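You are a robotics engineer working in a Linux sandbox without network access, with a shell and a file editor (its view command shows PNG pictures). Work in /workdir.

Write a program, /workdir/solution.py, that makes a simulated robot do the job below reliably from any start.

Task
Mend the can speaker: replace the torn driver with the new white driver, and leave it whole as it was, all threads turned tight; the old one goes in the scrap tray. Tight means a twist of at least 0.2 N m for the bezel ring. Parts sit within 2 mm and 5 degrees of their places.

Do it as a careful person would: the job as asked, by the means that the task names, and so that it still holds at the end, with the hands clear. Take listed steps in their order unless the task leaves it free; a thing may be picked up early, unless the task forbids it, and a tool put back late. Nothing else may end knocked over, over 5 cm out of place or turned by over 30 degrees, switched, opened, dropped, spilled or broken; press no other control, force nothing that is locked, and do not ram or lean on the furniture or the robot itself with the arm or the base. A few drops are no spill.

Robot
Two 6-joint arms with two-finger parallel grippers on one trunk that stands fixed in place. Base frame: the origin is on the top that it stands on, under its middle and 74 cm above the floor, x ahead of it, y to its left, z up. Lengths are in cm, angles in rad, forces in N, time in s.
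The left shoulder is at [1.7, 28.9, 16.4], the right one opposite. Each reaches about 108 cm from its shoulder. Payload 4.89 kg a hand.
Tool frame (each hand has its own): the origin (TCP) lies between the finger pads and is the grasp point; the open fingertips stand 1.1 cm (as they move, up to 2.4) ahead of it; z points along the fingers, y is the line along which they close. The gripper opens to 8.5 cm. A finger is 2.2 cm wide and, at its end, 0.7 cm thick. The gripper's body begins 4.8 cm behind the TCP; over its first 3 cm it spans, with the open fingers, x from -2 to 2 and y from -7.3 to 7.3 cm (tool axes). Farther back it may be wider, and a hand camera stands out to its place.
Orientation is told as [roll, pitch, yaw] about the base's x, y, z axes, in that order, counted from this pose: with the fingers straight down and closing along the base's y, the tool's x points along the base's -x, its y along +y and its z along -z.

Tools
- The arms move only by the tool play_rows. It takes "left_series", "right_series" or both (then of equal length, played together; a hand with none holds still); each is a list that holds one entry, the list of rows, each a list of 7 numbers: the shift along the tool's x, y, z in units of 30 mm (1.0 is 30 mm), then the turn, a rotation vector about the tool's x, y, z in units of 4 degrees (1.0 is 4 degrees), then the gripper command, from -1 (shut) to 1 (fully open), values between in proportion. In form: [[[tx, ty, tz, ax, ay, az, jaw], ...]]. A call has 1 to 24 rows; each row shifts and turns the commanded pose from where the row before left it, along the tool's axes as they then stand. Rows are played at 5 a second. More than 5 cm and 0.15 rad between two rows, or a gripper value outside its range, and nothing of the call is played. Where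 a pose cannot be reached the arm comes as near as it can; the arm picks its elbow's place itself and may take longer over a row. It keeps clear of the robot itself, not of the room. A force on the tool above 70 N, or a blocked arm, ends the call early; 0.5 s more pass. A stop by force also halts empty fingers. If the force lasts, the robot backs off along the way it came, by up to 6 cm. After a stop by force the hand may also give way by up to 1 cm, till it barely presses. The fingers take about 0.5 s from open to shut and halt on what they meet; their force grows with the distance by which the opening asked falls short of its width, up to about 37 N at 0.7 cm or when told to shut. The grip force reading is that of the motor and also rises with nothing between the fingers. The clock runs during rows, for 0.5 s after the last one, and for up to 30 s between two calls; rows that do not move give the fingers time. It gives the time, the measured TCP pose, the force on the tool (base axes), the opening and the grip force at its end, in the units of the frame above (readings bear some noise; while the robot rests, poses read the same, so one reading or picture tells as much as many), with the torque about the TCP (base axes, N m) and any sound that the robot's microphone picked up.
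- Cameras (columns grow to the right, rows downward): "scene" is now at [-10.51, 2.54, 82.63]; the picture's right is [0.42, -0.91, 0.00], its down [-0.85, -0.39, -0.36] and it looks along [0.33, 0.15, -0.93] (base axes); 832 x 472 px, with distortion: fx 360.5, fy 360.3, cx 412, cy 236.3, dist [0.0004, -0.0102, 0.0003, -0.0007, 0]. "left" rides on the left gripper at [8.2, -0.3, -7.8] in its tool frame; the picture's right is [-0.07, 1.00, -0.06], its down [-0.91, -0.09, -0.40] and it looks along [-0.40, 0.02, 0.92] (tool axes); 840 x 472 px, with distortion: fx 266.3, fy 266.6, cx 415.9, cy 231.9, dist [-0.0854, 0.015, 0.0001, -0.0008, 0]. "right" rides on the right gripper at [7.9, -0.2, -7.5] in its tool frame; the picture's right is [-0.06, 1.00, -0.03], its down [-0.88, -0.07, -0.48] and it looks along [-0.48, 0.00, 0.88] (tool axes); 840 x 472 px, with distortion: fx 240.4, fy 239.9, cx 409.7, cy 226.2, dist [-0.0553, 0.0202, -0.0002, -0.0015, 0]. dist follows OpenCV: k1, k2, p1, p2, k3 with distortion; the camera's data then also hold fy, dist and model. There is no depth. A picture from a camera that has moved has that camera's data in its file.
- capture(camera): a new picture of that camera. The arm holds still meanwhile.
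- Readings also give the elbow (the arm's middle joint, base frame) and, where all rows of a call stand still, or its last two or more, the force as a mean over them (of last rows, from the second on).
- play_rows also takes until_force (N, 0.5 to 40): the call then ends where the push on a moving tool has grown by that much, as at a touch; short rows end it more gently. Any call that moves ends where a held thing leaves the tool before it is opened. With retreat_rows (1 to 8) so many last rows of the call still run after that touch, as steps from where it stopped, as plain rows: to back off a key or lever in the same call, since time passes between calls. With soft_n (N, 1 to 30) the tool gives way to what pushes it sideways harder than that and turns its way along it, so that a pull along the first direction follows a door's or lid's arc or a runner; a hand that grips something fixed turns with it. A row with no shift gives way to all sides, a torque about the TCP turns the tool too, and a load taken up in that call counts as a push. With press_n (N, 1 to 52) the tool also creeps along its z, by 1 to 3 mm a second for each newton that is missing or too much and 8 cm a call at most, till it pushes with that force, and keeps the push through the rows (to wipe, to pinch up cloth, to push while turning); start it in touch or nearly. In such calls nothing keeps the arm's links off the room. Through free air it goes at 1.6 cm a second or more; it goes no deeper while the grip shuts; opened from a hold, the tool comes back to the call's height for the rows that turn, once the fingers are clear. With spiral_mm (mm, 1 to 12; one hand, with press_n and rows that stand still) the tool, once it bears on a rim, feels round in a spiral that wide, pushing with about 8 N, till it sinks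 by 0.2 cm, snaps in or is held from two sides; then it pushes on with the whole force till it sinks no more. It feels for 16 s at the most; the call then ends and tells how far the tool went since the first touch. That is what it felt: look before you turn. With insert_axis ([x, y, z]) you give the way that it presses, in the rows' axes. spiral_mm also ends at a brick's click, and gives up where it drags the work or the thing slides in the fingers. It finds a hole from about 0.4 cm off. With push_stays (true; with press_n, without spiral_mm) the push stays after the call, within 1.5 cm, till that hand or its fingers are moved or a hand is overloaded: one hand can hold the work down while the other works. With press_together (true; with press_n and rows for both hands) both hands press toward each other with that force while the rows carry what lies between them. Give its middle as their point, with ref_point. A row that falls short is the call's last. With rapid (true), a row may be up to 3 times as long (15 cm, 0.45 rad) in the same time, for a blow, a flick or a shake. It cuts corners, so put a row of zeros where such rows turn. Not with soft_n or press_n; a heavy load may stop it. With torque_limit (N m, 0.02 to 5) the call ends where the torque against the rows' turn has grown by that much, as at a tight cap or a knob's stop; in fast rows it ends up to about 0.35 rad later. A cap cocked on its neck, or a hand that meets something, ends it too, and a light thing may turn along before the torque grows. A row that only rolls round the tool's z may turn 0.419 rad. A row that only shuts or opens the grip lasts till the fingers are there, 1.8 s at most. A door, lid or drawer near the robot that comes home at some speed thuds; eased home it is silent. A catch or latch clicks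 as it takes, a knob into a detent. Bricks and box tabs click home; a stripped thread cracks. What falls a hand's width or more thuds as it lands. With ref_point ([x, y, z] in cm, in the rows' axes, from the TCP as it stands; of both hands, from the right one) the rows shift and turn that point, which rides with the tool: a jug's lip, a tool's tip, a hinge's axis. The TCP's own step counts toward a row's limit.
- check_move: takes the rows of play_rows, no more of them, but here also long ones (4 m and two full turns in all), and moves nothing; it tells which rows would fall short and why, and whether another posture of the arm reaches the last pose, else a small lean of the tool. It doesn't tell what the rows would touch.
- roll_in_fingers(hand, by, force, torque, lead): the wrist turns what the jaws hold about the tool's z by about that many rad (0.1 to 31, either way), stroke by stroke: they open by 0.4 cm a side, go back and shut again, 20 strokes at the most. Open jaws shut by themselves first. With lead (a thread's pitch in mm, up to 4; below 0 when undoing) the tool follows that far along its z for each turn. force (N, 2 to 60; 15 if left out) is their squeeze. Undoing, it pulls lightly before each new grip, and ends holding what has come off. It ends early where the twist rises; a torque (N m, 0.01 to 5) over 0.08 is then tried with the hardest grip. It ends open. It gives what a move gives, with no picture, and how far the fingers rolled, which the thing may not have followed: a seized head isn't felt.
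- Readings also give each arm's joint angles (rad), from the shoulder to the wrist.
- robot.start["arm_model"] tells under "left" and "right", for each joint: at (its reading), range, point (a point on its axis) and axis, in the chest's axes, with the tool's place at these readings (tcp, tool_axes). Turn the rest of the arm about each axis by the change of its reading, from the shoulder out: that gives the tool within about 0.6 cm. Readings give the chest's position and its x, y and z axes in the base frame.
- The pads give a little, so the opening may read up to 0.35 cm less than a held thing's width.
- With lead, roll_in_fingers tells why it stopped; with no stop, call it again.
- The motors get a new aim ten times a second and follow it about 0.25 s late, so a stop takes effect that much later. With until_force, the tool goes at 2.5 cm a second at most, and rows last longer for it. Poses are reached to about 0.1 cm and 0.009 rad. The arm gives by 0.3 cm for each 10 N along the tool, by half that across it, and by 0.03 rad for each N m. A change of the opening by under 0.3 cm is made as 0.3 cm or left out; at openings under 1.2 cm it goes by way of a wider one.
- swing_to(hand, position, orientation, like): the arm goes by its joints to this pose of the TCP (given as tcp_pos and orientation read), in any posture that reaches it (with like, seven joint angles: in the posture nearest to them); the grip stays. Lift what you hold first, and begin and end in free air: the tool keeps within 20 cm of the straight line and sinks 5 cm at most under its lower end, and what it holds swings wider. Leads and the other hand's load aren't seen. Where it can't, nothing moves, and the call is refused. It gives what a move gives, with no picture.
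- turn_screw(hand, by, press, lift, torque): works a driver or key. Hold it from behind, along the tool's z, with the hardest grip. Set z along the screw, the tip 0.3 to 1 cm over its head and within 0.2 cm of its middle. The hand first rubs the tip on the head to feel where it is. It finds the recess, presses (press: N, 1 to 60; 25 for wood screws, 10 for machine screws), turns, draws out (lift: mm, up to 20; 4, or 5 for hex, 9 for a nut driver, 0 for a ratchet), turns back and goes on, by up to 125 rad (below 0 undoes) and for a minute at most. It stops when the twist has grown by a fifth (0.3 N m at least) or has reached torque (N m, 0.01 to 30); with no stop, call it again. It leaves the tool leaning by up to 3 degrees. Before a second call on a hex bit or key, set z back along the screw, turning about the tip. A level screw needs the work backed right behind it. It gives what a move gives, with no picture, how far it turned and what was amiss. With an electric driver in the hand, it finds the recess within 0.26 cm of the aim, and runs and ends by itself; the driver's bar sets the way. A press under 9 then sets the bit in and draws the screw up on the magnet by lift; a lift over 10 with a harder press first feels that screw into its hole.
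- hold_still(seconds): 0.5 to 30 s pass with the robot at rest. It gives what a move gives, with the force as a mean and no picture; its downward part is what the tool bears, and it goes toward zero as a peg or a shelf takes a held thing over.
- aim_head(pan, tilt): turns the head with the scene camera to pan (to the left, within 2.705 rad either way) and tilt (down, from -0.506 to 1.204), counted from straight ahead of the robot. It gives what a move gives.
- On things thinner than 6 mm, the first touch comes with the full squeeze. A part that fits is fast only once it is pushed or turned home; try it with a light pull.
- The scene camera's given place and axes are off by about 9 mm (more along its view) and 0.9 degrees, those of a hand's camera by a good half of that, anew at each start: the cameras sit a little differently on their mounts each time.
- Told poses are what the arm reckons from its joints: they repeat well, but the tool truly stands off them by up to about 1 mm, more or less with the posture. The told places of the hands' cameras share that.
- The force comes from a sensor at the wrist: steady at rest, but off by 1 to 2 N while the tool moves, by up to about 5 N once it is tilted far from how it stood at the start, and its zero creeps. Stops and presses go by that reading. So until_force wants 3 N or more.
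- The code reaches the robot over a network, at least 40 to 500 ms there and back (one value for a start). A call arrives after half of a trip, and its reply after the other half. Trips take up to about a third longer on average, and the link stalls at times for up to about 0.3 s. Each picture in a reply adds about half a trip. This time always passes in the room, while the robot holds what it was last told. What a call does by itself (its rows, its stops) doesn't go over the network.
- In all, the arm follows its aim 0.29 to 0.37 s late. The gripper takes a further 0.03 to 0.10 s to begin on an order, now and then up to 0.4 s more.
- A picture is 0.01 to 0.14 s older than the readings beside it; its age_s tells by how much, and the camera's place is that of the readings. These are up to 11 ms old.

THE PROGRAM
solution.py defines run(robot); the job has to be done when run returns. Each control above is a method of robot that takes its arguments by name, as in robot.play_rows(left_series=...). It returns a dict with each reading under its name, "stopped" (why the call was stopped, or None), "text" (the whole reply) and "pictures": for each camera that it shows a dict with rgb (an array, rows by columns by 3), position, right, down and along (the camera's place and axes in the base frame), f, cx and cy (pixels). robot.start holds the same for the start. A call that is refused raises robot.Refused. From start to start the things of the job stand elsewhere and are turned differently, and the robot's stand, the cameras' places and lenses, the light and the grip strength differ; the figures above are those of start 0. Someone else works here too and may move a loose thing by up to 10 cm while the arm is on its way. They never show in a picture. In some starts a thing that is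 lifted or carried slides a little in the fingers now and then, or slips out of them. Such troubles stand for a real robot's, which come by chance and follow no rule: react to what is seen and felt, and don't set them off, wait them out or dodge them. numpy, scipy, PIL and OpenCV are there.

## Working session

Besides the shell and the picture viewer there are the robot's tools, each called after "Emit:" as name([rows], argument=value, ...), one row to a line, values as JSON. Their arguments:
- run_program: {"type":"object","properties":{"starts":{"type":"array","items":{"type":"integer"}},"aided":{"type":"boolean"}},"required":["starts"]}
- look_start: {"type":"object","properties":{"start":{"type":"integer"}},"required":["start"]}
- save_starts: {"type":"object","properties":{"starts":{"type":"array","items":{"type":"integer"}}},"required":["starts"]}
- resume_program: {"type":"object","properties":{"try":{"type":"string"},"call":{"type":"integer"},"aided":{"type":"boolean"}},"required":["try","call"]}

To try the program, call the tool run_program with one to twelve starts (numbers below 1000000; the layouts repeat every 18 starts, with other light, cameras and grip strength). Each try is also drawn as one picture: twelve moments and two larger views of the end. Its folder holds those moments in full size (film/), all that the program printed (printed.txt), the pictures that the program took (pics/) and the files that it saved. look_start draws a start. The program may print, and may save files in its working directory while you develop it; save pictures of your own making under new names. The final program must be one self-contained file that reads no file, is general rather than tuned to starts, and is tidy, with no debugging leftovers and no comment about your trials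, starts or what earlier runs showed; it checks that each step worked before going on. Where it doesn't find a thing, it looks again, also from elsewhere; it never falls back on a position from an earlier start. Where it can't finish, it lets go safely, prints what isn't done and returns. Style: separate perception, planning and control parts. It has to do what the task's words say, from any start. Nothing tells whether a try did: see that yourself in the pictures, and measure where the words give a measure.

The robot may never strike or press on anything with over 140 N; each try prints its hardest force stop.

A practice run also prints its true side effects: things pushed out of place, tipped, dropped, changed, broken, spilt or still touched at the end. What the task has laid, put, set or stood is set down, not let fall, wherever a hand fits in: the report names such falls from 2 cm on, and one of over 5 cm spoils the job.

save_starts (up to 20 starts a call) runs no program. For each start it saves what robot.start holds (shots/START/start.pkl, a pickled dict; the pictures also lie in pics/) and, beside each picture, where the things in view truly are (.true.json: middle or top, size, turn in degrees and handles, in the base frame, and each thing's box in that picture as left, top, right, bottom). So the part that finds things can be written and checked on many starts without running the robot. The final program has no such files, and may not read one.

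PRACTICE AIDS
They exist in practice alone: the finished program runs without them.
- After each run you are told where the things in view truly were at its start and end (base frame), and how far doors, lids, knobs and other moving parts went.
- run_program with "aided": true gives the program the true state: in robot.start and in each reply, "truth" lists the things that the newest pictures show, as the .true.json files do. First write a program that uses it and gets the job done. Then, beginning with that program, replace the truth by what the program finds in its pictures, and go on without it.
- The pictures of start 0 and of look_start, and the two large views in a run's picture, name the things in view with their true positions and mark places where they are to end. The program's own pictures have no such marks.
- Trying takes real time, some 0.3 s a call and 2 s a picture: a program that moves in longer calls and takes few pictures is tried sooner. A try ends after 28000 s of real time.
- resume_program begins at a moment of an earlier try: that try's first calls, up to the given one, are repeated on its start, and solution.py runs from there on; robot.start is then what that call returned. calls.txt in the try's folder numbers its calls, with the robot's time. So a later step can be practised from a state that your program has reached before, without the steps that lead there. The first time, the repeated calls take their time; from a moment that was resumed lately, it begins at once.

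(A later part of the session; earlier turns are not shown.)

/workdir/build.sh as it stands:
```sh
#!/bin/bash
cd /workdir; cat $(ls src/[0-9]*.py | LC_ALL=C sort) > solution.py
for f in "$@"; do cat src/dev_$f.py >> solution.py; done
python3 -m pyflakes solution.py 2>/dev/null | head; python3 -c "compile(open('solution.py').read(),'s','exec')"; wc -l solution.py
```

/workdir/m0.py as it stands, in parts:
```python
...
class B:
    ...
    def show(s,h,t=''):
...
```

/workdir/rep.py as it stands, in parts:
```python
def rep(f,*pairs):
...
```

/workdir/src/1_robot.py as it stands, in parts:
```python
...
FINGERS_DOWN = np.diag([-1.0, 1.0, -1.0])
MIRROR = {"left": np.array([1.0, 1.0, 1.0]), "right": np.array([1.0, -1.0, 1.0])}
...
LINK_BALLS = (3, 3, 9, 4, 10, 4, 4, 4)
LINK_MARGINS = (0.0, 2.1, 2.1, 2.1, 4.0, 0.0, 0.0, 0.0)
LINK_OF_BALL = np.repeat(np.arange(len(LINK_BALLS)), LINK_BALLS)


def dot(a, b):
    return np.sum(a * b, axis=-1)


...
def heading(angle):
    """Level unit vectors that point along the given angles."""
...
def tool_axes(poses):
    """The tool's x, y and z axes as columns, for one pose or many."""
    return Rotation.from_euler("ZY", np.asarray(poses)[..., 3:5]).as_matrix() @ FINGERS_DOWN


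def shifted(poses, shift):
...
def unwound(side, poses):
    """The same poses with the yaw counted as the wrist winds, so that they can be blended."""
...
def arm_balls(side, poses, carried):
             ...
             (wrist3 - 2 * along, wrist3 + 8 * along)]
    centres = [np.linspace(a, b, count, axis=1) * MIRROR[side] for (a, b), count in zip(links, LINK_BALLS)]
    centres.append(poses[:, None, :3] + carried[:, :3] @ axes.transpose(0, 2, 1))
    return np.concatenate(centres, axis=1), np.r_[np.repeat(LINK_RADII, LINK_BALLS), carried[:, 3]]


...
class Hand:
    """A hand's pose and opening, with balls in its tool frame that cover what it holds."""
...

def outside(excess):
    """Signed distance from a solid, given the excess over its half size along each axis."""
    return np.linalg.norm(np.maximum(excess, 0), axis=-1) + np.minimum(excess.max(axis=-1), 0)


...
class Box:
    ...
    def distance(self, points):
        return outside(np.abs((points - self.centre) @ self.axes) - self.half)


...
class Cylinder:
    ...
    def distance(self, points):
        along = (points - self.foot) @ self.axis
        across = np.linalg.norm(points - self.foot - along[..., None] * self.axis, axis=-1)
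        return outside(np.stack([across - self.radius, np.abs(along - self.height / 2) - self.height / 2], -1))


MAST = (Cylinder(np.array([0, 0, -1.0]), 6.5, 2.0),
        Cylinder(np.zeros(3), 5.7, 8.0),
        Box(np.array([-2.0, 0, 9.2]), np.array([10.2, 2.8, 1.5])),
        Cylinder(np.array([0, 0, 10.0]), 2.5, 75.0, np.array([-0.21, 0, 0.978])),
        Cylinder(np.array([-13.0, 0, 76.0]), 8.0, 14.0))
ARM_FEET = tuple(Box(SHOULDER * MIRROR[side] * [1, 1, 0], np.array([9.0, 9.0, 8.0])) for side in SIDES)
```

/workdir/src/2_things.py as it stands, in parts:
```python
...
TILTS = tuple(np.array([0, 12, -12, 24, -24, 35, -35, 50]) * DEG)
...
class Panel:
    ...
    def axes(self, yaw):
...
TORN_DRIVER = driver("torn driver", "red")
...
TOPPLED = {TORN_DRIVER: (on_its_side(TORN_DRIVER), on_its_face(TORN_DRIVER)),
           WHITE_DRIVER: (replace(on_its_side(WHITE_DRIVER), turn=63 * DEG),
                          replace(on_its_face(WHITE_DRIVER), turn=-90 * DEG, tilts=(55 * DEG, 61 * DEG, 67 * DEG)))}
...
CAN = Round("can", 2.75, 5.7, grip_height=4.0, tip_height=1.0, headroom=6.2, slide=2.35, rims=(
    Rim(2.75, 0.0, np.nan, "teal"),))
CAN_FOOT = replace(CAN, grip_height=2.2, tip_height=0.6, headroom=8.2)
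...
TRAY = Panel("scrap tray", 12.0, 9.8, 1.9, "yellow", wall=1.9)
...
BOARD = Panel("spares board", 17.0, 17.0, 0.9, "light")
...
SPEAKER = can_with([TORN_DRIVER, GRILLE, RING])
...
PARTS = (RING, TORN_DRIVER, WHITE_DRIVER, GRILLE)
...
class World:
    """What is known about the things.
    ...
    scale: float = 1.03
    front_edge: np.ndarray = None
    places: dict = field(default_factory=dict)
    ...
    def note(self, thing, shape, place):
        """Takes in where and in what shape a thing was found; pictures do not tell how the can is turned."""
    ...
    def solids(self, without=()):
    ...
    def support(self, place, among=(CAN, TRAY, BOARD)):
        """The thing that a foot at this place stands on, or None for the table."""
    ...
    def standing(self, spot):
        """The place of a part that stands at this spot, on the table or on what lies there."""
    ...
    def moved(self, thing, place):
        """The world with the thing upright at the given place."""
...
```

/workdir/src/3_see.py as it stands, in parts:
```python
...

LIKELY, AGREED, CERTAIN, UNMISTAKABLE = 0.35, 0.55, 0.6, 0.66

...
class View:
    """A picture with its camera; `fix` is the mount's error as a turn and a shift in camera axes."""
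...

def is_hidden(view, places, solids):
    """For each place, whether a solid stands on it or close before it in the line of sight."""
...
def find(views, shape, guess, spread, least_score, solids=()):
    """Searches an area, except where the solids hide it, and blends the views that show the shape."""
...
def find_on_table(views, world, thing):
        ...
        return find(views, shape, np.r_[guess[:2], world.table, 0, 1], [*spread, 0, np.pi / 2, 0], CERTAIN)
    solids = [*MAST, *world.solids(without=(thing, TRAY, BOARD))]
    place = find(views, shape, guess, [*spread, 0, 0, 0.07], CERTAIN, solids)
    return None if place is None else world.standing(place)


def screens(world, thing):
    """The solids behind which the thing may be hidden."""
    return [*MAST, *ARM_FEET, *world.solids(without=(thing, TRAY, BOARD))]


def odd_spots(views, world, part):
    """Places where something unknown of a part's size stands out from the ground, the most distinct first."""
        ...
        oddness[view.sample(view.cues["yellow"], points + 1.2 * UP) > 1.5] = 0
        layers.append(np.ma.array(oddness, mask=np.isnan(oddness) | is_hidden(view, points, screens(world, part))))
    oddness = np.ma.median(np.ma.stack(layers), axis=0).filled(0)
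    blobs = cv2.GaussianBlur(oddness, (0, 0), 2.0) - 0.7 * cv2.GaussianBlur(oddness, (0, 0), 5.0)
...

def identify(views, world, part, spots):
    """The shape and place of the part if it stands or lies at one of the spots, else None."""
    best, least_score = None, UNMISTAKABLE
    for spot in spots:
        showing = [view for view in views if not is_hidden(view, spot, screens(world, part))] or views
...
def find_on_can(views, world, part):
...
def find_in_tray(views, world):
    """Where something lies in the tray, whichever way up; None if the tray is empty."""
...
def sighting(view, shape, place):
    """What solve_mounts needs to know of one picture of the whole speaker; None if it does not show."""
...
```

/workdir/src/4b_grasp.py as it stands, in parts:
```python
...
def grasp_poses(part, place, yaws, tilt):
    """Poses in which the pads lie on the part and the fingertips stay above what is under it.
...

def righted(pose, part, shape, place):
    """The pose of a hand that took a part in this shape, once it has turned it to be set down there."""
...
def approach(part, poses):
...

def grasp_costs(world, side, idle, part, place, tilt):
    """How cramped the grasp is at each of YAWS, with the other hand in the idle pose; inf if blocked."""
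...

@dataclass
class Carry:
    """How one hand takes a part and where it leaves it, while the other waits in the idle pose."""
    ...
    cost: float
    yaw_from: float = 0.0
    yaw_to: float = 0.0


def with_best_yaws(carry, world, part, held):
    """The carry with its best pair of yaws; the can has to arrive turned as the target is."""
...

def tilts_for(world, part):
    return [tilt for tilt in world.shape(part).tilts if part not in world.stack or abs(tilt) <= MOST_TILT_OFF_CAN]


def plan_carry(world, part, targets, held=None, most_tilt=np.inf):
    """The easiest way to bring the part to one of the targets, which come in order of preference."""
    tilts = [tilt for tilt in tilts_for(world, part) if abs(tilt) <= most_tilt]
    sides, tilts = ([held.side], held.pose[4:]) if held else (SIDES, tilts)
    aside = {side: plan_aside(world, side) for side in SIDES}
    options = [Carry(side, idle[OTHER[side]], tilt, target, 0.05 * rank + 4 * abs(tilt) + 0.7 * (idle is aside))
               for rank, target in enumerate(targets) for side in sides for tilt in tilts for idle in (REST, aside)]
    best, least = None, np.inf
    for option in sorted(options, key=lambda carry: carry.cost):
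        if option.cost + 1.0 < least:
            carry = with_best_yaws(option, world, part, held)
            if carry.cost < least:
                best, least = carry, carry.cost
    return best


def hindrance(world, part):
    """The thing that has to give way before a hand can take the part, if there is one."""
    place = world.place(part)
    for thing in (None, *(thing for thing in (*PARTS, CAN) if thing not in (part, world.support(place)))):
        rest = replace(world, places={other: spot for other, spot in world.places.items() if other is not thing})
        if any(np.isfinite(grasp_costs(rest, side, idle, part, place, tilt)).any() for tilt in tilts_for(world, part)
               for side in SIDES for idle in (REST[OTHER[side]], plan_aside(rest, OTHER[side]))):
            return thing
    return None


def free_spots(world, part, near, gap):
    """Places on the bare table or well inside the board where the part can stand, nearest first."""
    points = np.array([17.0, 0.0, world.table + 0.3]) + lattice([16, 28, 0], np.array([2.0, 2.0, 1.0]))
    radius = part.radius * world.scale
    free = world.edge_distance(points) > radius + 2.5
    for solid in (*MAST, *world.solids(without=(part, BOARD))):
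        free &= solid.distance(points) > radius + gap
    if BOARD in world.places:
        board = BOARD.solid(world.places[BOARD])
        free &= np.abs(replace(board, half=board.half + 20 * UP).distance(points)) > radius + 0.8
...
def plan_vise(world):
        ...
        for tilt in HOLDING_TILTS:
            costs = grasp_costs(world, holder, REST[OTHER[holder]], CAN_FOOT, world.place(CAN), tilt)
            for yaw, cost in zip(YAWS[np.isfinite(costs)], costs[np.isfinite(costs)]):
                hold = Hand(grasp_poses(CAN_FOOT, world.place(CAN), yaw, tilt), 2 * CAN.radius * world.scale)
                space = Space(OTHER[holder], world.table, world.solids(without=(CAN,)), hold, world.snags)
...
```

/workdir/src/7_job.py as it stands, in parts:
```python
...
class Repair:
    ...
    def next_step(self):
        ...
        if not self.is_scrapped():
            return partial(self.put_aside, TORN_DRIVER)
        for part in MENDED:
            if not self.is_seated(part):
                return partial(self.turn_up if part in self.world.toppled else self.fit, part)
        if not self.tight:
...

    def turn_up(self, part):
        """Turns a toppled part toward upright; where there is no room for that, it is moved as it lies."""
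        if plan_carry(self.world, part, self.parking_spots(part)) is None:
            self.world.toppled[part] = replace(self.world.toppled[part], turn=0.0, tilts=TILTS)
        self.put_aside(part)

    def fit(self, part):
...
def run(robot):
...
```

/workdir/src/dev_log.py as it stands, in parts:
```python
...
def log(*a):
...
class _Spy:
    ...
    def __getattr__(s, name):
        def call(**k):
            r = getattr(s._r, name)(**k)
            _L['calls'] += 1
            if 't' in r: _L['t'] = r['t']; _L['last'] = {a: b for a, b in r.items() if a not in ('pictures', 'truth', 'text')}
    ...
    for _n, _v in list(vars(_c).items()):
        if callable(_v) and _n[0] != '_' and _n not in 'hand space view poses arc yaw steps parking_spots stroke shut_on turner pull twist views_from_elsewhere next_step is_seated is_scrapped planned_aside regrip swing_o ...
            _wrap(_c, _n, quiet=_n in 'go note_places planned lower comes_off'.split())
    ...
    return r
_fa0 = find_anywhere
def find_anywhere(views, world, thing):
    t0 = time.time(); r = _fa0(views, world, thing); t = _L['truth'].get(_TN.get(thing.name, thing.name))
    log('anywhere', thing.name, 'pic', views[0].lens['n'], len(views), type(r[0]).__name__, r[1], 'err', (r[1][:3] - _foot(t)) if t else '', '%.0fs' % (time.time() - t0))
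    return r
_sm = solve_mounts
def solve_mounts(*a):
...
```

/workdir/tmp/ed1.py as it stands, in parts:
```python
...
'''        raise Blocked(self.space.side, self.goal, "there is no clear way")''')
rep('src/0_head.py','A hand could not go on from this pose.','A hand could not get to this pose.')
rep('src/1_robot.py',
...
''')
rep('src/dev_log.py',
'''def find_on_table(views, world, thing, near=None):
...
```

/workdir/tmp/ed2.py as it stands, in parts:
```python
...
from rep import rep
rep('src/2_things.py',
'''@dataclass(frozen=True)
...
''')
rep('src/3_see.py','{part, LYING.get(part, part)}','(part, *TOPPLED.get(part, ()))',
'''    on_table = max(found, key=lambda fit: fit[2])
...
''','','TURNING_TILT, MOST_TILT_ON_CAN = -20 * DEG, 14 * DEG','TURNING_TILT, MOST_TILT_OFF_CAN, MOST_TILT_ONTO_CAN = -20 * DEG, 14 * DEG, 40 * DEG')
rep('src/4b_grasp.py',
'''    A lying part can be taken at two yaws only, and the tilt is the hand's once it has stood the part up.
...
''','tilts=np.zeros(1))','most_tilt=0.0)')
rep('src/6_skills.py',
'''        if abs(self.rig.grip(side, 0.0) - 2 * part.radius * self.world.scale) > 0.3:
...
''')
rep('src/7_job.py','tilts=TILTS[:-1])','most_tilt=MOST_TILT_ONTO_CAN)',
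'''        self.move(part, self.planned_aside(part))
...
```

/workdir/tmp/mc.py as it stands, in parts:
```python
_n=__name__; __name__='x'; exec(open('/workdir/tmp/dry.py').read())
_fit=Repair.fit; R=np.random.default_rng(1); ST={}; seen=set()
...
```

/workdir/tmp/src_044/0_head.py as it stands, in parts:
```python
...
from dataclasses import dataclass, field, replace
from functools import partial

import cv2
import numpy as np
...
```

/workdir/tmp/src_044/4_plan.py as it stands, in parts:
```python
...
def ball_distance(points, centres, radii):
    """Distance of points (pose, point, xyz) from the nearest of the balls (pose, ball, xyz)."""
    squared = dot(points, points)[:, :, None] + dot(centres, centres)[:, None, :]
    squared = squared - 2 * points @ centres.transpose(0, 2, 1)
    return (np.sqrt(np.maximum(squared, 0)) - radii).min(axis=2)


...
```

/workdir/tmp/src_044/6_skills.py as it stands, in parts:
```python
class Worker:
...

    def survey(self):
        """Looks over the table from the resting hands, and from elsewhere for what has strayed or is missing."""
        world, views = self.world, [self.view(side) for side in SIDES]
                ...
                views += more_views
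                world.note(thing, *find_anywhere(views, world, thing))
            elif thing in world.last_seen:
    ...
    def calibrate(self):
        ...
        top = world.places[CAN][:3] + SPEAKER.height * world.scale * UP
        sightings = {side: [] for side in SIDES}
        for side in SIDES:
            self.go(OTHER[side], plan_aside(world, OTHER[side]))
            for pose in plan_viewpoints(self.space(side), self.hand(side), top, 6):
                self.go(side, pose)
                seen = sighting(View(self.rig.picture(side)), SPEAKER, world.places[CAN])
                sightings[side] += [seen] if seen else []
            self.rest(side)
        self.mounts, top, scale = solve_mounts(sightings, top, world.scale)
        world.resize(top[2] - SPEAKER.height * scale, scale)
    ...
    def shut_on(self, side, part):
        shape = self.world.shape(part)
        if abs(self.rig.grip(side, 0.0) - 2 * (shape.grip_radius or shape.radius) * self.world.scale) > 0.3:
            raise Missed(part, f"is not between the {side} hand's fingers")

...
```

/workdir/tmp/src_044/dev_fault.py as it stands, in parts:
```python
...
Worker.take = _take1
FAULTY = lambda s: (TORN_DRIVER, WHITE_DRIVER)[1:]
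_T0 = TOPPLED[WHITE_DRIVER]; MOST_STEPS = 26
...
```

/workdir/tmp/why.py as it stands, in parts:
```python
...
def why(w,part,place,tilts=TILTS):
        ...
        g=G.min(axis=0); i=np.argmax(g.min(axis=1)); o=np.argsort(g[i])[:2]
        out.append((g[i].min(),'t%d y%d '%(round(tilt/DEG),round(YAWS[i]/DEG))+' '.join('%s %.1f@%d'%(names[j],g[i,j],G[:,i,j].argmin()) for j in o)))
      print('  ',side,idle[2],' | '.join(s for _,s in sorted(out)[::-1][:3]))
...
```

View /workdir/tmp/a.png

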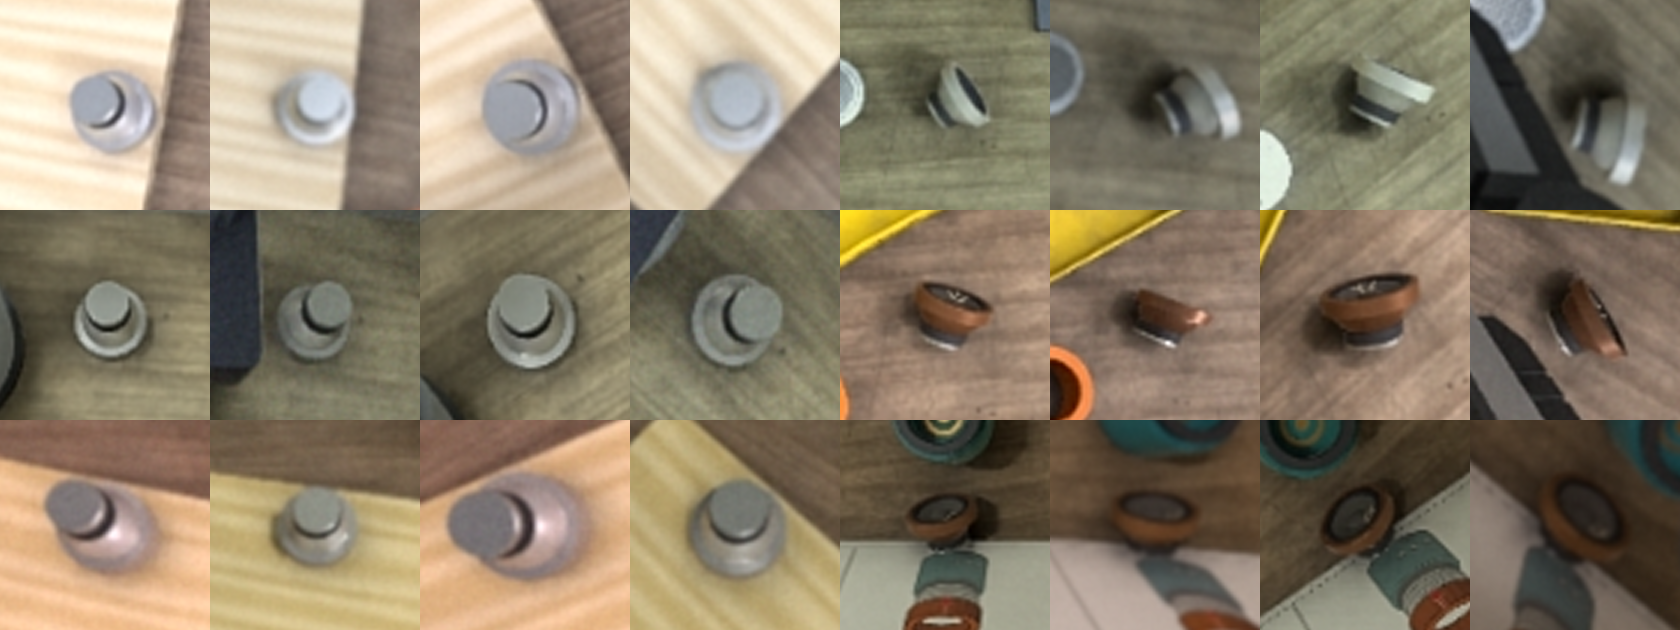

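```bash
cd /workdir && python3 - <<'E'
from rep import rep
rep('src/3_see.py','''def identify(views, world, part, spots):
    """The shape and place of the part if it stands or lies at one of the spots, else None."""
    best, least_score = None, UNMISTAKABLE
''','''def identify(views, world, part, spots, least_score):
    """The shape and place of the part if it stands or lies at one of the spots; no place if it does not show."""
    best = part, None
''','''    solids = [*MAST, *world.solids(without=(thing, TRAY, BOARD))]
    place = find(views, shape, guess, [*spread, 0, 0, 0.07], CERTAIN, solids)
''','''    place = find(views, shape, guess, [*spread, 0, 0, 0.07], CERTAIN, screens(world, thing))
''','''def screens(world, thing):
    """The solids behind which the thing may be hidden."""
    return [*MAST, *ARM_FEET, *world.solids(without=(thing, TRAY, BOARD))]


''','','''def is_hidden(''','''def screens(world, thing):
    """The solids behind which the thing may be hidden."""
    return [*MAST, *world.solids(without=(thing, TRAY, BOARD))]


def is_hidden(''','''        layers.append(np.ma.array(oddness, mask=np.isnan(oddness) | is_hidden(view, points, screens(world, part))))
''','''        hidden = is_hidden(view, points, [*ARM_FEET, *screens(world, part)])
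        layers.append(np.ma.array(oddness, mask=np.isnan(oddness) | hidden))
''','0.35, 0.55, 0.6, 0.66','0.35, 0.57, 0.6, 0.66')
rep('src/2_things.py','front_edge: np.ndarray = None','front_edge: tuple = (np.inf, 0.0)')
rep('src/6_skills.py','''    def survey(self):
''','''    def views_round(self, side, point):
        self.go(OTHER[side], plan_aside(self.world, OTHER[side]))
        for pose in plan_viewpoints(self.space(side), self.hand(side), point, 6):
            self.go(side, pose)
            yield self.view(side)
        self.rest(side)

    def searches(self, views, thing):
        """Ever more thorough searches; each gives a shape, and a place if it finds the thing."""
        world = self.world
        if thing is TORN_DRIVER:
            yield thing, find_in_tray(views, world)
        if thing in PARTS:
            spots = odd_spots(views, world, thing)
            yield identify(views, world, thing, spots, UNMISTAKABLE)
            yield thing, find_on_can(views, world, thing)
            for spot, side in product(spots[:2], SIDES):
                close_ups = self.views_round(side, spot[:3] + 5 * UP)
                yield identify([*views, *close_ups], world, thing, [spot], UNMISTAKABLE)
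            yield identify(views, world, thing, spots, AGREED)
        yield thing, find_on_table(views, world, thing)
        yield thing, find_on_table(views, replace(world, last_seen={}), thing)

    def find_anywhere(self, views, thing):
        for shape, place in self.searches(views, thing):
            if place is not None:
                return shape, place
        raise Failure(f"the {thing.name} is nowhere to be seen")

    def survey(self):
''','*find_anywhere(views, world, thing))','*self.find_anywhere(views, thing))',
'''        sightings = {side: [] for side in SIDES}
        for side in SIDES:
            self.go(OTHER[side], plan_aside(world, OTHER[side]))
            for pose in plan_viewpoints(self.space(side), self.hand(side), top, 6):
                self.go(side, pose)
                seen = sighting(View(self.rig.picture(side)), SPEAKER, world.places[CAN])
                sightings[side] += [seen] if seen else []
            self.rest(side)
''','''        self.mounts, sightings = {}, {}
        for side in SIDES:
            seen = [sighting(view, SPEAKER, world.places[CAN]) for view in self.views_round(side, top)]
            sightings[side] = list(filter(None, seen))
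''')
rep('src/0_head.py','from functools import partial\n','from functools import partial\nfrom itertools import product\n')
rep('src/dev_log.py','''_fa0 = find_anywhere
def find_anywhere(views, world, thing):
    t0 = time.time(); r = _fa0(views, world, thing);''','''_fa0 = Worker.find_anywhere
def find_anywhere(s, views, thing):
    t0 = time.time(); r = _fa0(s, views, thing);''','''_sm = solve_mounts''','''Worker.find_anywhere = find_anywhere
_sm = solve_mounts''',"views_from_elsewhere next_step","views_from_elsewhere views_round searches find_anywhere next_step",
'''            r = getattr(s._r, name)(**k)
''','''            gap = time.process_time() - _L.get('pt', 0)
            if gap > 8: log('CPU %.0f' % gap)
            r = getattr(s._r, name)(**k); _L['pt'] = time.process_time()
''')
E
./build.sh log; cat tmp/draw.py; cat > tmp/t13.py <<'E'
__name__='x'; exec(open('tmp/dry.py').read())
def stuck(s):
    d=pickle.load(open('runs/%s/stuck.pkl'%s,'rb')); w=World(d['table'],d['scale'],d['edge'],{BYNAME[a]:b for a,b in d['places'].items()},[BYNAME[a] for a in d['stack']])
    for a,(lean,turn) in d['toppled'].items(): w.toppled[BYNAME[a]]=replace(TOPPLED[BYNAME[a]][0 if lean else 1],turn=0,tilts=TILTS)
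    return w
def why(w,part):
  place=w.place(part); shape=w.shape(part)
  for side in SIDES:
      idle=plan_aside(w,OTHER[side]); wo=[w.support(place),part]
      names=[t.name for t in w.places if t not in wo+w.stack]+['mast%d'%i for i in range(5)]+['room','other','table','self','snag']
      sp=Space(side,w.table-.6,w.solids(without=wo),Hand(idle),[]); out=[]
      for tilt in TILTS:
        st=approach(shape,grasp_poses(shape,place,YAWS,tilt))
        G=np.array([sp.gaps(p,Hand(REST[side],clear_opening(part,w.scale))) for p in st])
        g=G.min(axis=0); i=np.argmax(g.min(axis=1)); o=np.argsort(g[i])[:2]
        out.append((g[i].min(),'t%d y%d '%(round(tilt/DEG),round(st[0][i,3]/DEG))+' '.join('%s %.1f@%d'%(names[j],g[i,j],G[:,i,j].argmin()) for j in o)))
      print('  ',side,' | '.join(s for _,s in sorted(out)[::-1][:3]))
if len(sys.argv)>1:
  W=[stuck(s) for s in sys.argv[1:]]; mos([draw(w,'') for w in W],'tmp/a.png',3)
  for w in W:
    part=list(w.toppled)[0]; print(part.name,w.place(part)); why(w,part)
    w.places[part]=w.places[part]+[0,0,0,np.pi/2,0]-np.r_[0.7*heading(w.places[part][3]),0,0]; print(' along'); why(w,part)
E
python3 tmp/t13.py 045_start187 045_start192 045_start194
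```

```text
1979 solution.py
def draw(w,title=''):
    im=np.full((330,400,3),255,np.uint8); P=lambda p:(int(200-p[1]*3.6),int(200-p[0]*3.6))
    for t,p in w.places.items():
        if isinstance(t,Panel):
            a,b=t.axes(p[3]); c=[p[:3]+p[4]*(i*a*t.length/2+j*b*t.width/2) for i,j in((1,1),(1,-1),(-1,-1),(-1,1))]
            cv2.polylines(im,[np.array([P(x) for x in c])],True,{'leaflet':(0,0,0),'scrap tray':(0,200,220),'spares board':(80,130,180)}[t.name],2)
        else: cv2.circle(im,P(p),int(t.radius*3.6),{'can':(140,140,0),'white driver':(200,0,200)}.get(t.name,(0,120,200)),-1)
    for p,r in(((0,0),6),((6,42),9),((6,-42),9)): cv2.circle(im,P(p),int(r*3.6),(128,128,128),1)
    cv2.line(im,P((w.front_edge@[1,55],55)),P((w.front_edge@[1,-55],-55)),(0,0,255))
    cv2.putText(im,title,(5,20),0,.6,(0,0,0),2); cv2.rectangle(im,(0,0),(399,329),(0,0,0)); return im
white driver [24.34 10.87 -0.83 -0.93  1.09]
   left t0 y-63 bezel ring -1.2@2 can -0.8@2 | t12 y117 bezel ring -1.3@2 can -0.5@2 | t-12 y-63 bezel ring -1.3@2 can -0.5@2
   right t50 y117 bezel ring -1.1@2 can -0.4@2 | t0 y-63 bezel ring -1.2@2 can -0.8@2 | t35 y117 bezel ring -1.2@2 can -0.5@2
 along
   left t0 y47 can 2.0@2 table 2.1@2 | t12 y45 table 2.0@2 can 2.2@2 | t-12 y-133 table 2.0@2 can 2.0@0
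   right t0 y47 can 2.0@2 table 2.1@2 | t12 y45 table 2.0@2 can 2.2@2 | t-12 y-135 table 2.0@2 can 2.0@0
white driver [27.9  19.8  -0.75  0.71  1.  ]
   left t50 y51 leaflet -2.1@1 table 1.5@2 | t35 y51 leaflet -2.2@1 table 1.6@2 | t-35 y-129 leaflet -2.2@1 table 1.6@2
   right t35 y51 leaflet -2.2@1 room -1.5@0 | t24 y51 leaflet -2.2@1 room 1.6@0 | t-35 y-140 leaflet -2.6@2 room -1.4@1
 along
   left t-12 y-55 leaflet -0.5@0 self -0.5@2 | t12 y121 leaflet -0.8@2 self -0.3@2 | t0 y-55 leaflet -0.9@2 table 1.8@2
   right t35 y121 leaflet -0.0@2 self 1.2@0 | t24 y121 leaflet -0.1@2 table 1.6@2 | t-35 y-50 leaflet -0.4@2 table 1.6@2
white driver [ 7.91 12.84  0.15  1.    1.11]
   left t24 y-113 torn driver -1.2@2 mast3 0.3@0 | t12 y-113 torn driver -1.3@2 room -0.0@1 | t-24 y47 mast1 -1.7@2 torn driver -1.6@2
   right t50 y-133 leaflet -inf@0 spares board -inf@0 | t35 y-133 leaflet -inf@0 spares board -inf@0 | t24 y-133 leaflet -inf@0 spares board -inf@0
 along
   left t24 y-43 torn driver 0.9@2 mast2 1.5@2 | t35 y-35 torn driver 0.5@2 mast2 0.6@2 | t-24 y145 can 0.3@2 torn driver 0.5@2
   right t50 y-23 leaflet -0.2@0 torn driver -0.2@2 | t35 y-203 leaflet -inf@0 spares board -inf@0 | t24 y-203 leaflet -inf@0 spares board -inf@0
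```

View /workdir/tmp/a.png

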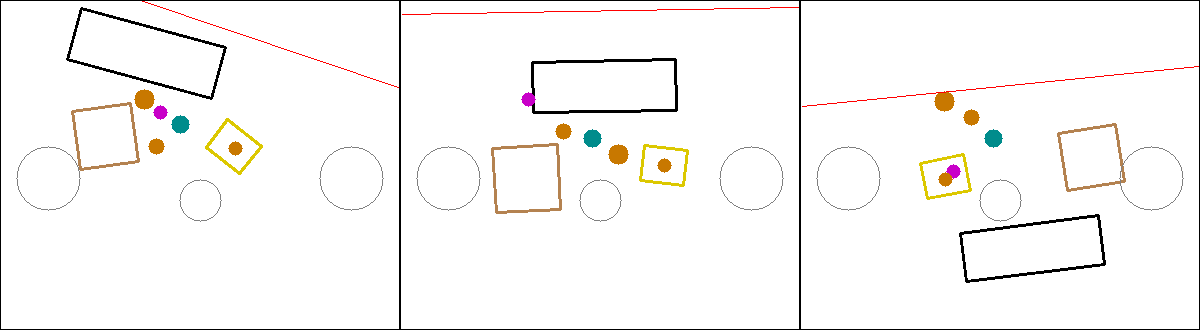

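```bash
cd /workdir && python3 - <<'E'
from rep import rep
rep('src/4b_grasp.py','''def righted(''','''def ways_to_take(shape, place):
    """Shapes and places under which a toppled part can be taken: to be turned, as it lies, or from front and back."""
    unturned = replace(shape, turn=0.0, tilts=TILTS)
    ways = [(shape, place), (unturned, place)]
    if shape.lean:
        middle = shifted(place, -0.67 * heading(place[3]))
        ways.append((replace(unturned, grip_height=1.3, headroom=5.0), middle + [0, 0, 0, np.pi / 2, 0]))
    return ways


def righted(''')
rep('src/6_skills.py','''        if abs(self.rig.grip(side, 0.0) - 2 * (shape.grip_radius or shape.radius) * self.world.scale) > 0.3:
''','''        width = 2 * (shape.grip_radius or shape.radius) * self.world.scale
        if not (width / 2 if shape.lean else width - 0.3) < self.rig.grip(side, 0.0) < width + 0.3:
''')
rep('src/7_job.py','''        """Turns a toppled part toward upright; where there is no room for that, it is moved as it lies."""
        if plan_carry(self.world, part, self.parking_spots(part)) is None:
            self.world.toppled[part] = replace(self.world.toppled[part], turn=0.0, tilts=TILTS)
        self.put_aside(part)
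''','''        """Puts a toppled part aside in the best way that there is room for."""
        world = self.world
        ways = ways_to_take(world.toppled[part], world.places[part])
        for shape, place in (*ways, ways[1]):
            world.note(part, shape, place)
            if plan_carry(world, part, self.parking_spots(part)):
                break
        self.put_aside(part)
''','def turn_up(','def pick_up(','self.turn_up if','self.pick_up if',
'''            return partial(self.put_aside, TORN_DRIVER)
''','''            return partial(self.pick_up if TORN_DRIVER in self.world.toppled else self.put_aside, TORN_DRIVER)
''')
E
cat > tmp/prof.py <<'E'
__name__='x'; exec(open('tmp/dry.py').read())
import cProfile,pstats
cProfile.run('dry(11);dry(14)','tmp/p.prof') if 0 else None
p=cProfile.Profile(); p.enable(); dry(11); dry(14); p.disable(); pstats.Stats(p).sort_stats('cumtime').print_stats(28)
E
python3 tmp/prof.py | cut -c1-130 | grep -v "^$"
```

```text
11 views 6 6 Cl0 Gr0 Tl*0 Wl0 Gr0 Bl0 Cl0 OK 66s
14 views 6 6 Cl12 Gl0 Tl0 Tl24 Wl*-12 Gl0 Bl0 Cl12 OK 84s
         78337654 function calls (78335901 primitive calls) in 150.097 seconds
   Ordered by: cumulative time
   List reduced from 358 to 28 due to restriction <28>
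   ncalls  tottime  percall  cumtime  percall filename:lineno(function)
        2    0.000    0.000  150.160   75.080 <string>:49(dry)
    22833    2.107    0.000  138.703    0.006 /workdir/src/4_plan.py:27(gaps)
    21687    0.067    0.000  134.280    0.006 /workdir/src/4_plan.py:62(gap)
     9790    0.221    0.000  133.235    0.014 /workdir/src/4_plan.py:65(least_gap)
        2    0.000    0.000  132.124   66.062 /workdir/src/7_job.py:99(make_room)
        2    0.001    0.000  131.810   65.905 /workdir/src/4b_grasp.py:197(plan_work_spot)
      119    0.001    0.000  131.133    1.102 /workdir/src/4b_grasp.py:188(work_cost)
     5026    0.125    0.000  106.579    0.021 /workdir/src/4b_grasp.py:55(grasp_costs)
      118    0.018    0.000   97.026    0.822 /workdir/src/4b_grasp.py:100(plan_carry)
     2571    0.087    0.000   95.748    0.037 /workdir/src/4b_grasp.py:77(with_best_yaws)
     4283    0.036    0.000   95.513    0.022 /workdir/src/4b_grasp.py:79(yaws_and_costs)
  2680528   48.722    0.000   48.722    0.000 {method 'reduce' of 'numpy.ufunc' objects}
      123    0.137    0.001   46.688    0.380 /workdir/src/4b_grasp.py:164(plan_vise)
   466054    3.241    0.000   38.757    0.000 /workdir/src/1_robot.py:139(outside)
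   257452    9.598    0.000   38.243    0.000 /workdir/src/1_robot.py:161(distance)
    64821   19.473    0.000   28.853    0.000 /workdir/src/4_plan.py:75(ball_distance)
    44440    3.808    0.000   27.830    0.001 /workdir/src/1_robot.py:92(arm_balls)
   466207    0.199    0.000   23.305    0.000 {method 'max' of 'numpy.ndarray' objects}
   208602    4.285    0.000   22.563    0.000 /workdir/src/1_robot.py:150(distance)
    74015    3.473    0.000   17.782    0.000 /workdir/src/1_robot.py:51(joint_angles)
    21607    1.284    0.000   14.565    0.001 /workdir/src/4_plan.py:82(self_gap)
    22833    0.636    0.000   13.309    0.001 /workdir/src/4_plan.py:49(can_swing_to)
        7    0.000    0.000    9.788    1.398 /workdir/src/7_job.py:115(put_aside)
```

```bash
cd /workdir && python3 - <<'E'
from rep import rep
rep('src/1_robot.py','''    return np.sum(a * b, axis=-1)
''','''    return np.einsum("...i,...i", a, b)
''','''def outside(excess):
    """Signed distance from a solid, given the excess over its half size along each axis."""
    return np.linalg.norm(np.maximum(excess, 0), axis=-1) + np.minimum(excess.max(axis=-1), 0)
''','''def outside(*excesses):
    """Signed distance from a solid, given the excess over its half size along each axis."""
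    beyond = np.sqrt(sum(np.maximum(excess, 0) ** 2 for excess in excesses))
    return beyond + np.minimum(reduce(np.maximum, excesses), 0)
''','''        return outside(np.abs((points - self.centre) @ self.axes) - self.half)
''','''        return outside(*(np.abs(points @ axis - self.centre @ axis) - half for axis, half in zip(self.axes.T, self.half)))
''','''        along = (points - self.foot) @ self.axis
        across = np.linalg.norm(points - self.foot - along[..., None] * self.axis, axis=-1)
        return outside(np.stack([across - self.radius, np.abs(along - self.height / 2) - self.height / 2], -1))
''','''        offsets = points - self.foot
        along = offsets @ self.axis
        across = np.sqrt(np.abs(dot(offsets, offsets) - along ** 2))
        return outside(across - self.radius, np.abs(along - self.height / 2) - self.height / 2)
''','''    return Rotation.from_euler("ZY", np.asarray(poses)[..., 3:5]).as_matrix() @ FINGERS_DOWN
''','''    yaw, tilt = poses[..., 3], poses[..., 4:]
    ahead, cos, sin = heading(yaw), np.cos(tilt), np.sin(tilt)
    return np.stack([sin * UP - cos * ahead, heading(yaw + np.pi / 2), -cos * UP - sin * ahead], axis=-1)
''','''    centres = [np.linspace(a, b, count, axis=1) * MIRROR[side] for (a, b), count in zip(links, LINK_BALLS)]
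    centres.append(poses[:, None, :3] + carried[:, :3] @ axes.transpose(0, 2, 1))
''','''    starts, ends = np.transpose(links, (1, 2, 0, 3))[:, :, LINK_OF_BALL]
    centres = [(starts + ALONG_LINK[:, None] * (ends - starts)) * MIRROR[side],
               poses[:, None, :3] + carried[:, :3] @ axes.transpose(0, 2, 1)]
''','''LINK_OF_BALL = np.repeat(np.arange(len(LINK_BALLS)), LINK_BALLS)
''','''LINK_OF_BALL = np.repeat(np.arange(len(LINK_BALLS)), LINK_BALLS)
ALONG_LINK = np.concatenate([np.linspace(0, 1, count) for count in LINK_BALLS])
''')
rep('src/0_head.py','from functools import partial\n','from functools import partial, reduce\n')
rep('src/4_plan.py','''    squared = dot(points, points)[:, :, None] + dot(centres, centres)[:, None, :]
    squared = squared - 2 * points @ centres.transpose(0, 2, 1)
    return (np.sqrt(np.maximum(squared, 0)) - radii).min(axis=2)
''','''    points, centres = np.float32(points), np.float32(centres)
    squared = dot(centres, centres)[:, :, None] - 2 * centres @ points.transpose(0, 2, 1) + dot(points, points)[:, None]
    return (np.sqrt(np.abs(squared)) - np.atleast_2d(np.float32(radii)).T).min(axis=1)
''')
s=open('src/4b_grasp.py').read()
a=s.index('def with_best_yaws'); b=s.index('def free_spots')
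s=s[:a]+'''def tilts_for(world, part):
    return [tilt for tilt in world.shape(part).tilts if part not in world.stack or abs(tilt) <= MOST_TILT_OFF_CAN]


def grasps(world, part, side, idle, tilt):
    """The yaws under which a hand can take the part or leave it where it is, and how cramped each is."""
    place = world.place(part)
    costs = grasp_costs(world, side, idle, part, place, tilt)
    yaws = unwound(side, grasp_poses(world.shape(part), place, YAWS, tilt))[:, 3]
    return yaws[np.isfinite(costs)], costs[np.isfinite(costs)]


def best_yaws(takes, leaves, turn=None):
    """The cheapest pair of grasps as cost and yaws; if a turn is given, the hand has to make it between them."""
    (yaws_from, costs_from), (yaws_to, costs_to) = takes, leaves
    turns = yaws_to - yaws_from[:, None]
    costs = (costs_from + 0.15 * np.abs(yaws_from))[:, None] + costs_to + 0.3 * np.abs(turns)
    if costs.size == 0:
        return np.inf, 0.0, 0.0
    if turn is not None:
        costs[np.abs(turns - turn) > 11 * DEG] = np.inf
    i, j = np.unravel_index(np.argmin(costs), costs.shape)
    return costs[i, j], yaws_from[i], yaws_to[j]


def plan_carry(world, part, targets, held=None, most_tilt=np.inf):
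    """The easiest way to bring the part to one of the targets, which come in order of preference."""
    @cache
    def takes(side, aside, tilt):
        return (held.pose[3:4], np.array([0.4])) if held else grasps(world, part, side, idles[side][aside], tilt)

    tilts = [tilt for tilt in tilts_for(world, part) if abs(tilt) <= most_tilt]
    sides, tilts, source = ([held.side], held.pose[4:], held.place) if held else (SIDES, tilts, world.place(part))
    idles = {side: (REST[OTHER[side]], plan_aside(world, OTHER[side])) for side in sides}
    options = [(0.05 * rank + 4 * abs(tilt) + 0.7 * aside, target, side, tilt, aside)
               for (rank, target), side, tilt, aside in product(enumerate(targets), sides, tilts, (False, True))]
    best, least = None, np.inf
    for bother, target, side, tilt, aside in sorted(options, key=lambda option: option[0]):
        if bother + 1.0 < least and len(takes(side, aside, tilt)[0]):
            leaves = grasps(world.moved(part, target), part, side, idles[side][aside], tilt)
            cost, *yaws = best_yaws(takes(side, aside, tilt), leaves, target[3] - source[3] if part is CAN else None)
            if bother + cost < least:
                least = bother + cost
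                best = Carry(side, idles[side][aside], tilt, target, least, *yaws)
    return best


def hindrance(world, part):
    """The thing that has to give way before a hand can take the part, if there is one."""
    neighbours = [thing for thing in (*PARTS, CAN) if thing not in (part, world.support(world.place(part)))]
    for thing in (None, *neighbours):
        rest = replace(world, places={other: place for other, place in world.places.items() if other is not thing})
        if any(len(grasps(rest, part, side, idle, tilt)[0]) for tilt, side in product(tilts_for(world, part), SIDES)
               for idle in (REST[OTHER[side]], plan_aside(rest, OTHER[side]))):
            return thing
    return None


'''+s[b:]
s=s.replace('''    yaw_from: float = 0.0
    yaw_to: float = 0.0
''','''    yaw_from: float
    yaw_to: float
''')
open('src/4b_grasp.py','w').write(s)
rep('src/0_head.py','import partial, reduce','import cache, partial, reduce')
E
./build.sh log; python3 tmp/prof.py | cut -c1-130 | grep -v "^$" | head -30
```

```text
2008 solution.py
11 Traceback (most recent call last):
  File "/workdir/tmp/prof.py", line 4, in <module>
    p=cProfile.Profile(); p.enable(); dry(11); dry(14); p.disable(); pstats.Stats(p).sort_stats('cumtime').print_stats(28)
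                                      ~~~^^^^
  File "<string>", line 57, in dry
  File "/workdir/src/7_job.py", line 91, in get_ready
    self.worker.leave_start()
    ~~~~~~~~~~~~~~~~~~~~~~~^^
  File "/workdir/src/6_skills.py", line 30, in leave_start
    self.rig.rise(side, max(38 - self.rig.pose(side)[2], 0), 3.0)
    ~~~~~~~~~~~~~^^^^^^^^^^^^^^^^^^^^^^^^^^^^^^^^^^^^^^^^^^^^^^^^
  File "/workdir/src/5_control.py", line 91, in rise
    self.move(side, [shifted(self.pose(side), height * UP)], step)
    ~~~~~~~~~^^^^^^^^^^^^^^^^^^^^^^^^^^^^^^^^^^^^^^^^^^^^^^^^^^^^^
  File "/workdir/src/5_control.py", line 81, in move
    stopped = self.follow(side, way, step, **limits)
  File "/workdir/src/5_control.py", line 76, in follow
    return self.play(side, self.rows_through(side, poses), **limits)
                           ~~~~~~~~~~~~~~~~~^^^^^^^^^^^^^
  File "/workdir/src/5_control.py", line 63, in rows_through
    for pose, next_axes in zip(poses, tool_axes(poses)):
                                      ~~~~~~~~~^^^^^^^
  File "/workdir/src/1_robot.py", line 34, in tool_axes
    yaw, tilt = poses[..., 3], poses[..., 4:]
                ~~~~~^^^^^^^^
TypeError: list indices must be integers or slices, not tuple
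```

```bash
cd /workdir && python3 - <<'E'
from rep import rep
rep('src/5_control.py','zip(poses, tool_axes(poses))','zip(poses, tool_axes(np.array(poses)))')
rep('src/4b_grasp.py','''    costs = grasp_costs(world, side, idle, part, place, tilt)
    yaws = unwound(side, grasp_poses(world.shape(part), place, YAWS, tilt))[:, 3]
    return yaws[np.isfinite(costs)], costs[np.isfinite(costs)]
''','''    solids = world.solids(without=[world.support(place), thing])
    space = Space(side, world.standing(place)[2] - 0.6, solids, Hand(idle), world.snags)
    hand, shape = Hand(REST[side], clear_opening(part, world.scale)), world.shape(part)
    lookout, near, grasp = approach(shape, grasp_poses(shape, place, YAWS, tilt))
    gaps = space.least_gap([grasp, lookout, near, (near + grasp) / 2], hand)
    return unwound(side, grasp[gaps > GRASP_GAP])[:, 3], 1 / np.minimum(gaps[gaps > GRASP_GAP], 2.5)
''','''and how cramped each is."""
    place = world.place(part)
''','''and how cramped each is."""
    thing = CAN if part is CAN_FOOT else part
    place = world.place(thing)
''','''            costs = grasp_costs(world, holder, REST[OTHER[holder]], CAN_FOOT, world.place(CAN), tilt)
            for yaw, cost in zip(YAWS[np.isfinite(costs)], costs[np.isfinite(costs)]):
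''','''            for yaw, cost in zip(*grasps(world, CAN_FOOT, holder, REST[OTHER[holder]], tilt)):
''')
s=open('src/4b_grasp.py').read(); a=s.index('def grasp_costs'); b=s.index('@dataclass\nclass Carry'); open('src/4b_grasp.py','w').write(s[:a]+s[b:])
E
./build.sh log; python3 - <<'E'
exec(open('/workdir/tmp/load.py').read())
P=np.random.rand(4,5); print(np.abs(tool_axes(P)-Rotation.from_euler("ZY", P[:,3:5]).as_matrix() @ FINGERS_DOWN).max(), np.abs(tool_axes(P[0])-tool_axes(P)[0]).max())
E
python3 tmp/prof.py | cut -c1-130 | grep -v "^$" | head -30
```

```text
2001 solution.py
2.220446049250313e-16 0.0
11 views 6 6 Cl0 Gl0 Tl*0 Wl0 Gl0 Br0 Cl0 OK 27s
14 views 6 6 Cl12 Gl0 Tl0 Tl24 Wl*-12 Gl0 Bl0 Cl12 OK 37s
         48019543 function calls (48017843 primitive calls) in 63.468 seconds
   Ordered by: cumulative time
   List reduced from 405 to 28 due to restriction <28>
   ncalls  tottime  percall  cumtime  percall filename:lineno(function)
        2    0.000    0.000   63.526   31.763 <string>:49(dry)
    16911    1.541    0.000   54.639    0.003 /workdir/src/4_plan.py:27(gaps)
        2    0.000    0.000   54.178   27.089 /workdir/src/7_job.py:99(make_room)
        2    0.001    0.000   53.958   26.979 /workdir/src/4b_grasp.py:198(plan_work_spot)
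      119    0.002    0.000   53.514    0.450 /workdir/src/4b_grasp.py:189(work_cost)
    15759    0.048    0.000   51.461    0.003 /workdir/src/4_plan.py:62(gap)
     7832    0.166    0.000   50.756    0.006 /workdir/src/4_plan.py:65(least_gap)
      123    0.149    0.001   35.321    0.287 /workdir/src/4b_grasp.py:166(plan_vise)
     3068    0.078    0.000   31.504    0.010 /workdir/src/4b_grasp.py:71(grasps)
      118    0.037    0.000   23.078    0.196 /workdir/src/4b_grasp.py:96(plan_carry)
    32734    2.771    0.000   15.305    0.000 /workdir/src/1_robot.py:95(arm_balls)
    55178    2.570    0.000   13.414    0.000 /workdir/src/1_robot.py:54(joint_angles)
      597    0.004    0.000    9.496    0.016 /workdir/src/4b_grasp.py:98(takes)
    47469    5.950    0.000    9.039    0.000 /workdir/src/4_plan.py:75(ball_distance)
   189778    3.373    0.000    8.238    0.000 /workdir/src/1_robot.py:166(distance)
    16911    0.498    0.000    7.180    0.000 /workdir/src/4_plan.py:49(can_swing_to)
   151992    0.350    0.000    6.230    0.000 /workdir/src/1_robot.py:155(distance)
    15823    0.878    0.000    6.070    0.000 /workdir/src/4_plan.py:82(self_gap)
   341770    1.803    0.000    5.546    0.000 /workdir/src/1_robot.py:143(outside)
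   379804    1.381    0.000    4.250    0.000 /workdir/src/1_robot.py:27(heading)
   101080    1.245    0.000    4.060    0.000 /workdir/src/1_robot.py:32(tool_axes)
   560606    0.850    0.000    4.057    0.000 /workdir/src/1_robot.py:18(dot)
```

```bash
cd /workdir && sed -e '/^_T0/,$d' -e '/TOPPLED\[WHITE_DRIVER\] = _T0/d' -e 's/(TORN_DRIVER, WHITE_DRIVER)\[1:\]/(TORN_DRIVER, WHITE_DRIVER)/' src/dev_fault.py > src/dev_len.py && cat >> src/dev_len.py <<'E'
_w0 = ways_to_take; _n = [3]
def ways_to_take(shape, place):
    w = _w0(shape, place); _n[0] -= 1
    return [w[2], w[1], w[0]] if len(w) == 3 and _n[0] >= 0 else w
E
./build.sh log len
```

```text
2025 solution.py
```

Emit:
run_program(starts=[182,187,190,179], aided=true)

```text
start 182: the program ran to its end; ended at 1088 s after 551 calls; force stops 0; side effects: none; picture: runs/046_start182/film.png
truly, at the start (base frame, cm): can speaker middle [17.2, 3.0, 2.4], turned -117.0 degrees; white driver middle [18.1, 15.2, 0.9], turned -115.0 degrees; domed grille middle [17.2, 3.0, 6.3], turned -117.0 degrees; bezel ring middle [17.2, 3.0, 5.7], turned -117.0 degrees; scrap top [12.9, -10.4, 0.0], turned -67.0 degrees; leaflet middle [44.2, 11.0, 11.9], turned -88.0 degrees; spares board middle [23.3, 36.8, 0.1], turned -126.0 degrees
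truly, at the end (base frame, cm): can speaker middle [17.2, 3.2, 2.4], turned -118.0 degrees; domed grille middle [17.2, 3.2, 6.3], turned -119.0 degrees; bezel ring middle [17.2, 3.2, 5.8], turned -136.0 degrees; torn driver middle [14.4, -11.5, 1.7], turned -32.0 degrees; scrap top [12.9, -10.5, 0.0], turned -67.0 degrees; leaflet middle [44.2, 11.0, 11.9], turned -88.0 degrees; scrap tray middle [12.9, -10.5, 0.6], turned -67.0 degrees; spares board middle [23.3, 36.8, 0.1], turned -126.0 degrees
Trouble: practice topple of the torn driver
Trouble: the torn driver is not where it was
Trouble: the right hand was held up (there is no clear way)
The speaker is mended.

start 187: the program ran to its end; ended at 927 s after 564 calls; force stops 0; side effects: none; picture: runs/046_start187/film.png
truly, at the start (base frame, cm): can speaker middle [21.1, 5.4, 2.3], turned -62.0 degrees; white driver middle [13.2, 22.9, 1.5], turned -119.0 degrees; domed grille middle [21.1, 5.4, 6.7], turned -62.0 degrees; bezel ring middle [21.1, 5.4, 6.0], turned -62.0 degrees; scrap top [14.5, -9.6, -0.4], turned -129.0 degrees; leaflet middle [42.4, 14.1, 12.2], turned -105.0 degrees; spares board middle [17.6, 26.1, -0.3], turned -82.0 degrees
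truly, at the end (base frame, cm): can speaker middle [20.9, 5.4, 2.3], turned -64.0 degrees; domed grille middle [20.9, 5.3, 6.7], turned -60.0 degrees; bezel ring middle [20.9, 5.4, 6.0], turned 38.0 degrees; torn driver middle [15.6, -7.4, 1.4], turned 24.0 degrees; scrap top [14.5, -9.5, -0.4], turned -129.0 degrees; leaflet middle [42.4, 14.1, 12.2], turned -105.0 degrees; spares board middle [17.6, 26.1, -0.3], turned -82.0 degrees; scrap tray middle [14.5, -9.5, 0.2], turned -129.0 degrees
Trouble: practice topple of the torn driver
Trouble: practice topple of the white driver
The speaker is mended.

start 190: the program ran to its end; ended at 823 s after 465 calls; force stops 0; side effects: none; picture: runs/046_start190/film.png
truly, at the start (base frame, cm): can speaker middle [19.1, 3.4, 2.4], turned 121.0 degrees; white driver middle [17.8, -11.3, 0.8], turned 12.0 degrees; domed grille middle [19.1, 3.4, 6.4], turned 121.0 degrees; bezel ring middle [19.1, 3.4, 5.8], turned 121.0 degrees; scrap top [9.0, 17.3, -0.1], turned 116.0 degrees
truly, at the end (base frame, cm): can speaker middle [19.1, 3.5, 2.4], turned 121.0 degrees; domed grille middle [19.1, 3.5, 6.4], turned 121.0 degrees; bezel ring middle [19.1, 3.5, 5.8], turned -145.0 degrees; torn driver middle [9.2, 18.5, 1.6], turned 58.0 degrees; scrap top [9.0, 17.4, -0.1], turned 116.0 degrees; spares board middle [11.3, -23.1, 0.0], turned 69.0 degrees; scrap tray middle [9.0, 17.4, 0.5], turned 116.0 degrees
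Trouble: practice topple of the torn driver
Trouble: the left hand was held up (stopped in row 23 (left hand): the held thing left the tool; the commanded pose is now the measured one)
Trouble: the white driver is not between the left hand's fingers
The speaker is mended.

start 179: the program ran to its end; ended at 1025 s after 571 calls; force stops 0; side effects: none; picture: runs/046_start179/film.png
truly, at the start (base frame, cm): can speaker middle [24.0, 5.0, 2.3], turned -117.0 degrees; white driver middle [27.3, 11.1, 0.7], turned 72.0 degrees; domed grille middle [24.0, 5.0, 6.6], turned -117.0 degrees; bezel ring middle [24.0, 5.0, 6.0], turned -44.0 degrees; scrap top [15.8, -9.4, -0.3], turned -89.0 degrees; leaflet middle [44.9, 3.9, 11.9], turned -106.0 degrees
truly, at the end (base frame, cm): can speaker middle [24.1, 5.1, 2.3], turned -122.0 degrees; domed grille middle [24.1, 5.1, 6.6], turned -120.0 degrees; bezel ring middle [24.1, 5.1, 6.0], turned -46.0 degrees; torn driver middle [15.0, -9.3, 1.5], turned -128.0 degrees; scrap top [15.8, -9.4, -0.3], turned -89.0 degrees; leaflet middle [44.9, 3.9, 11.9], turned -106.0 degrees; scrap tray middle [15.8, -9.4, 0.3], turned -89.0 degrees; spares board middle [21.3, 30.0, -0.3], turned -81.0 degrees
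Trouble: practice topple of the torn driver
Trouble: practice topple of the white driver
The speaker is mended.
```

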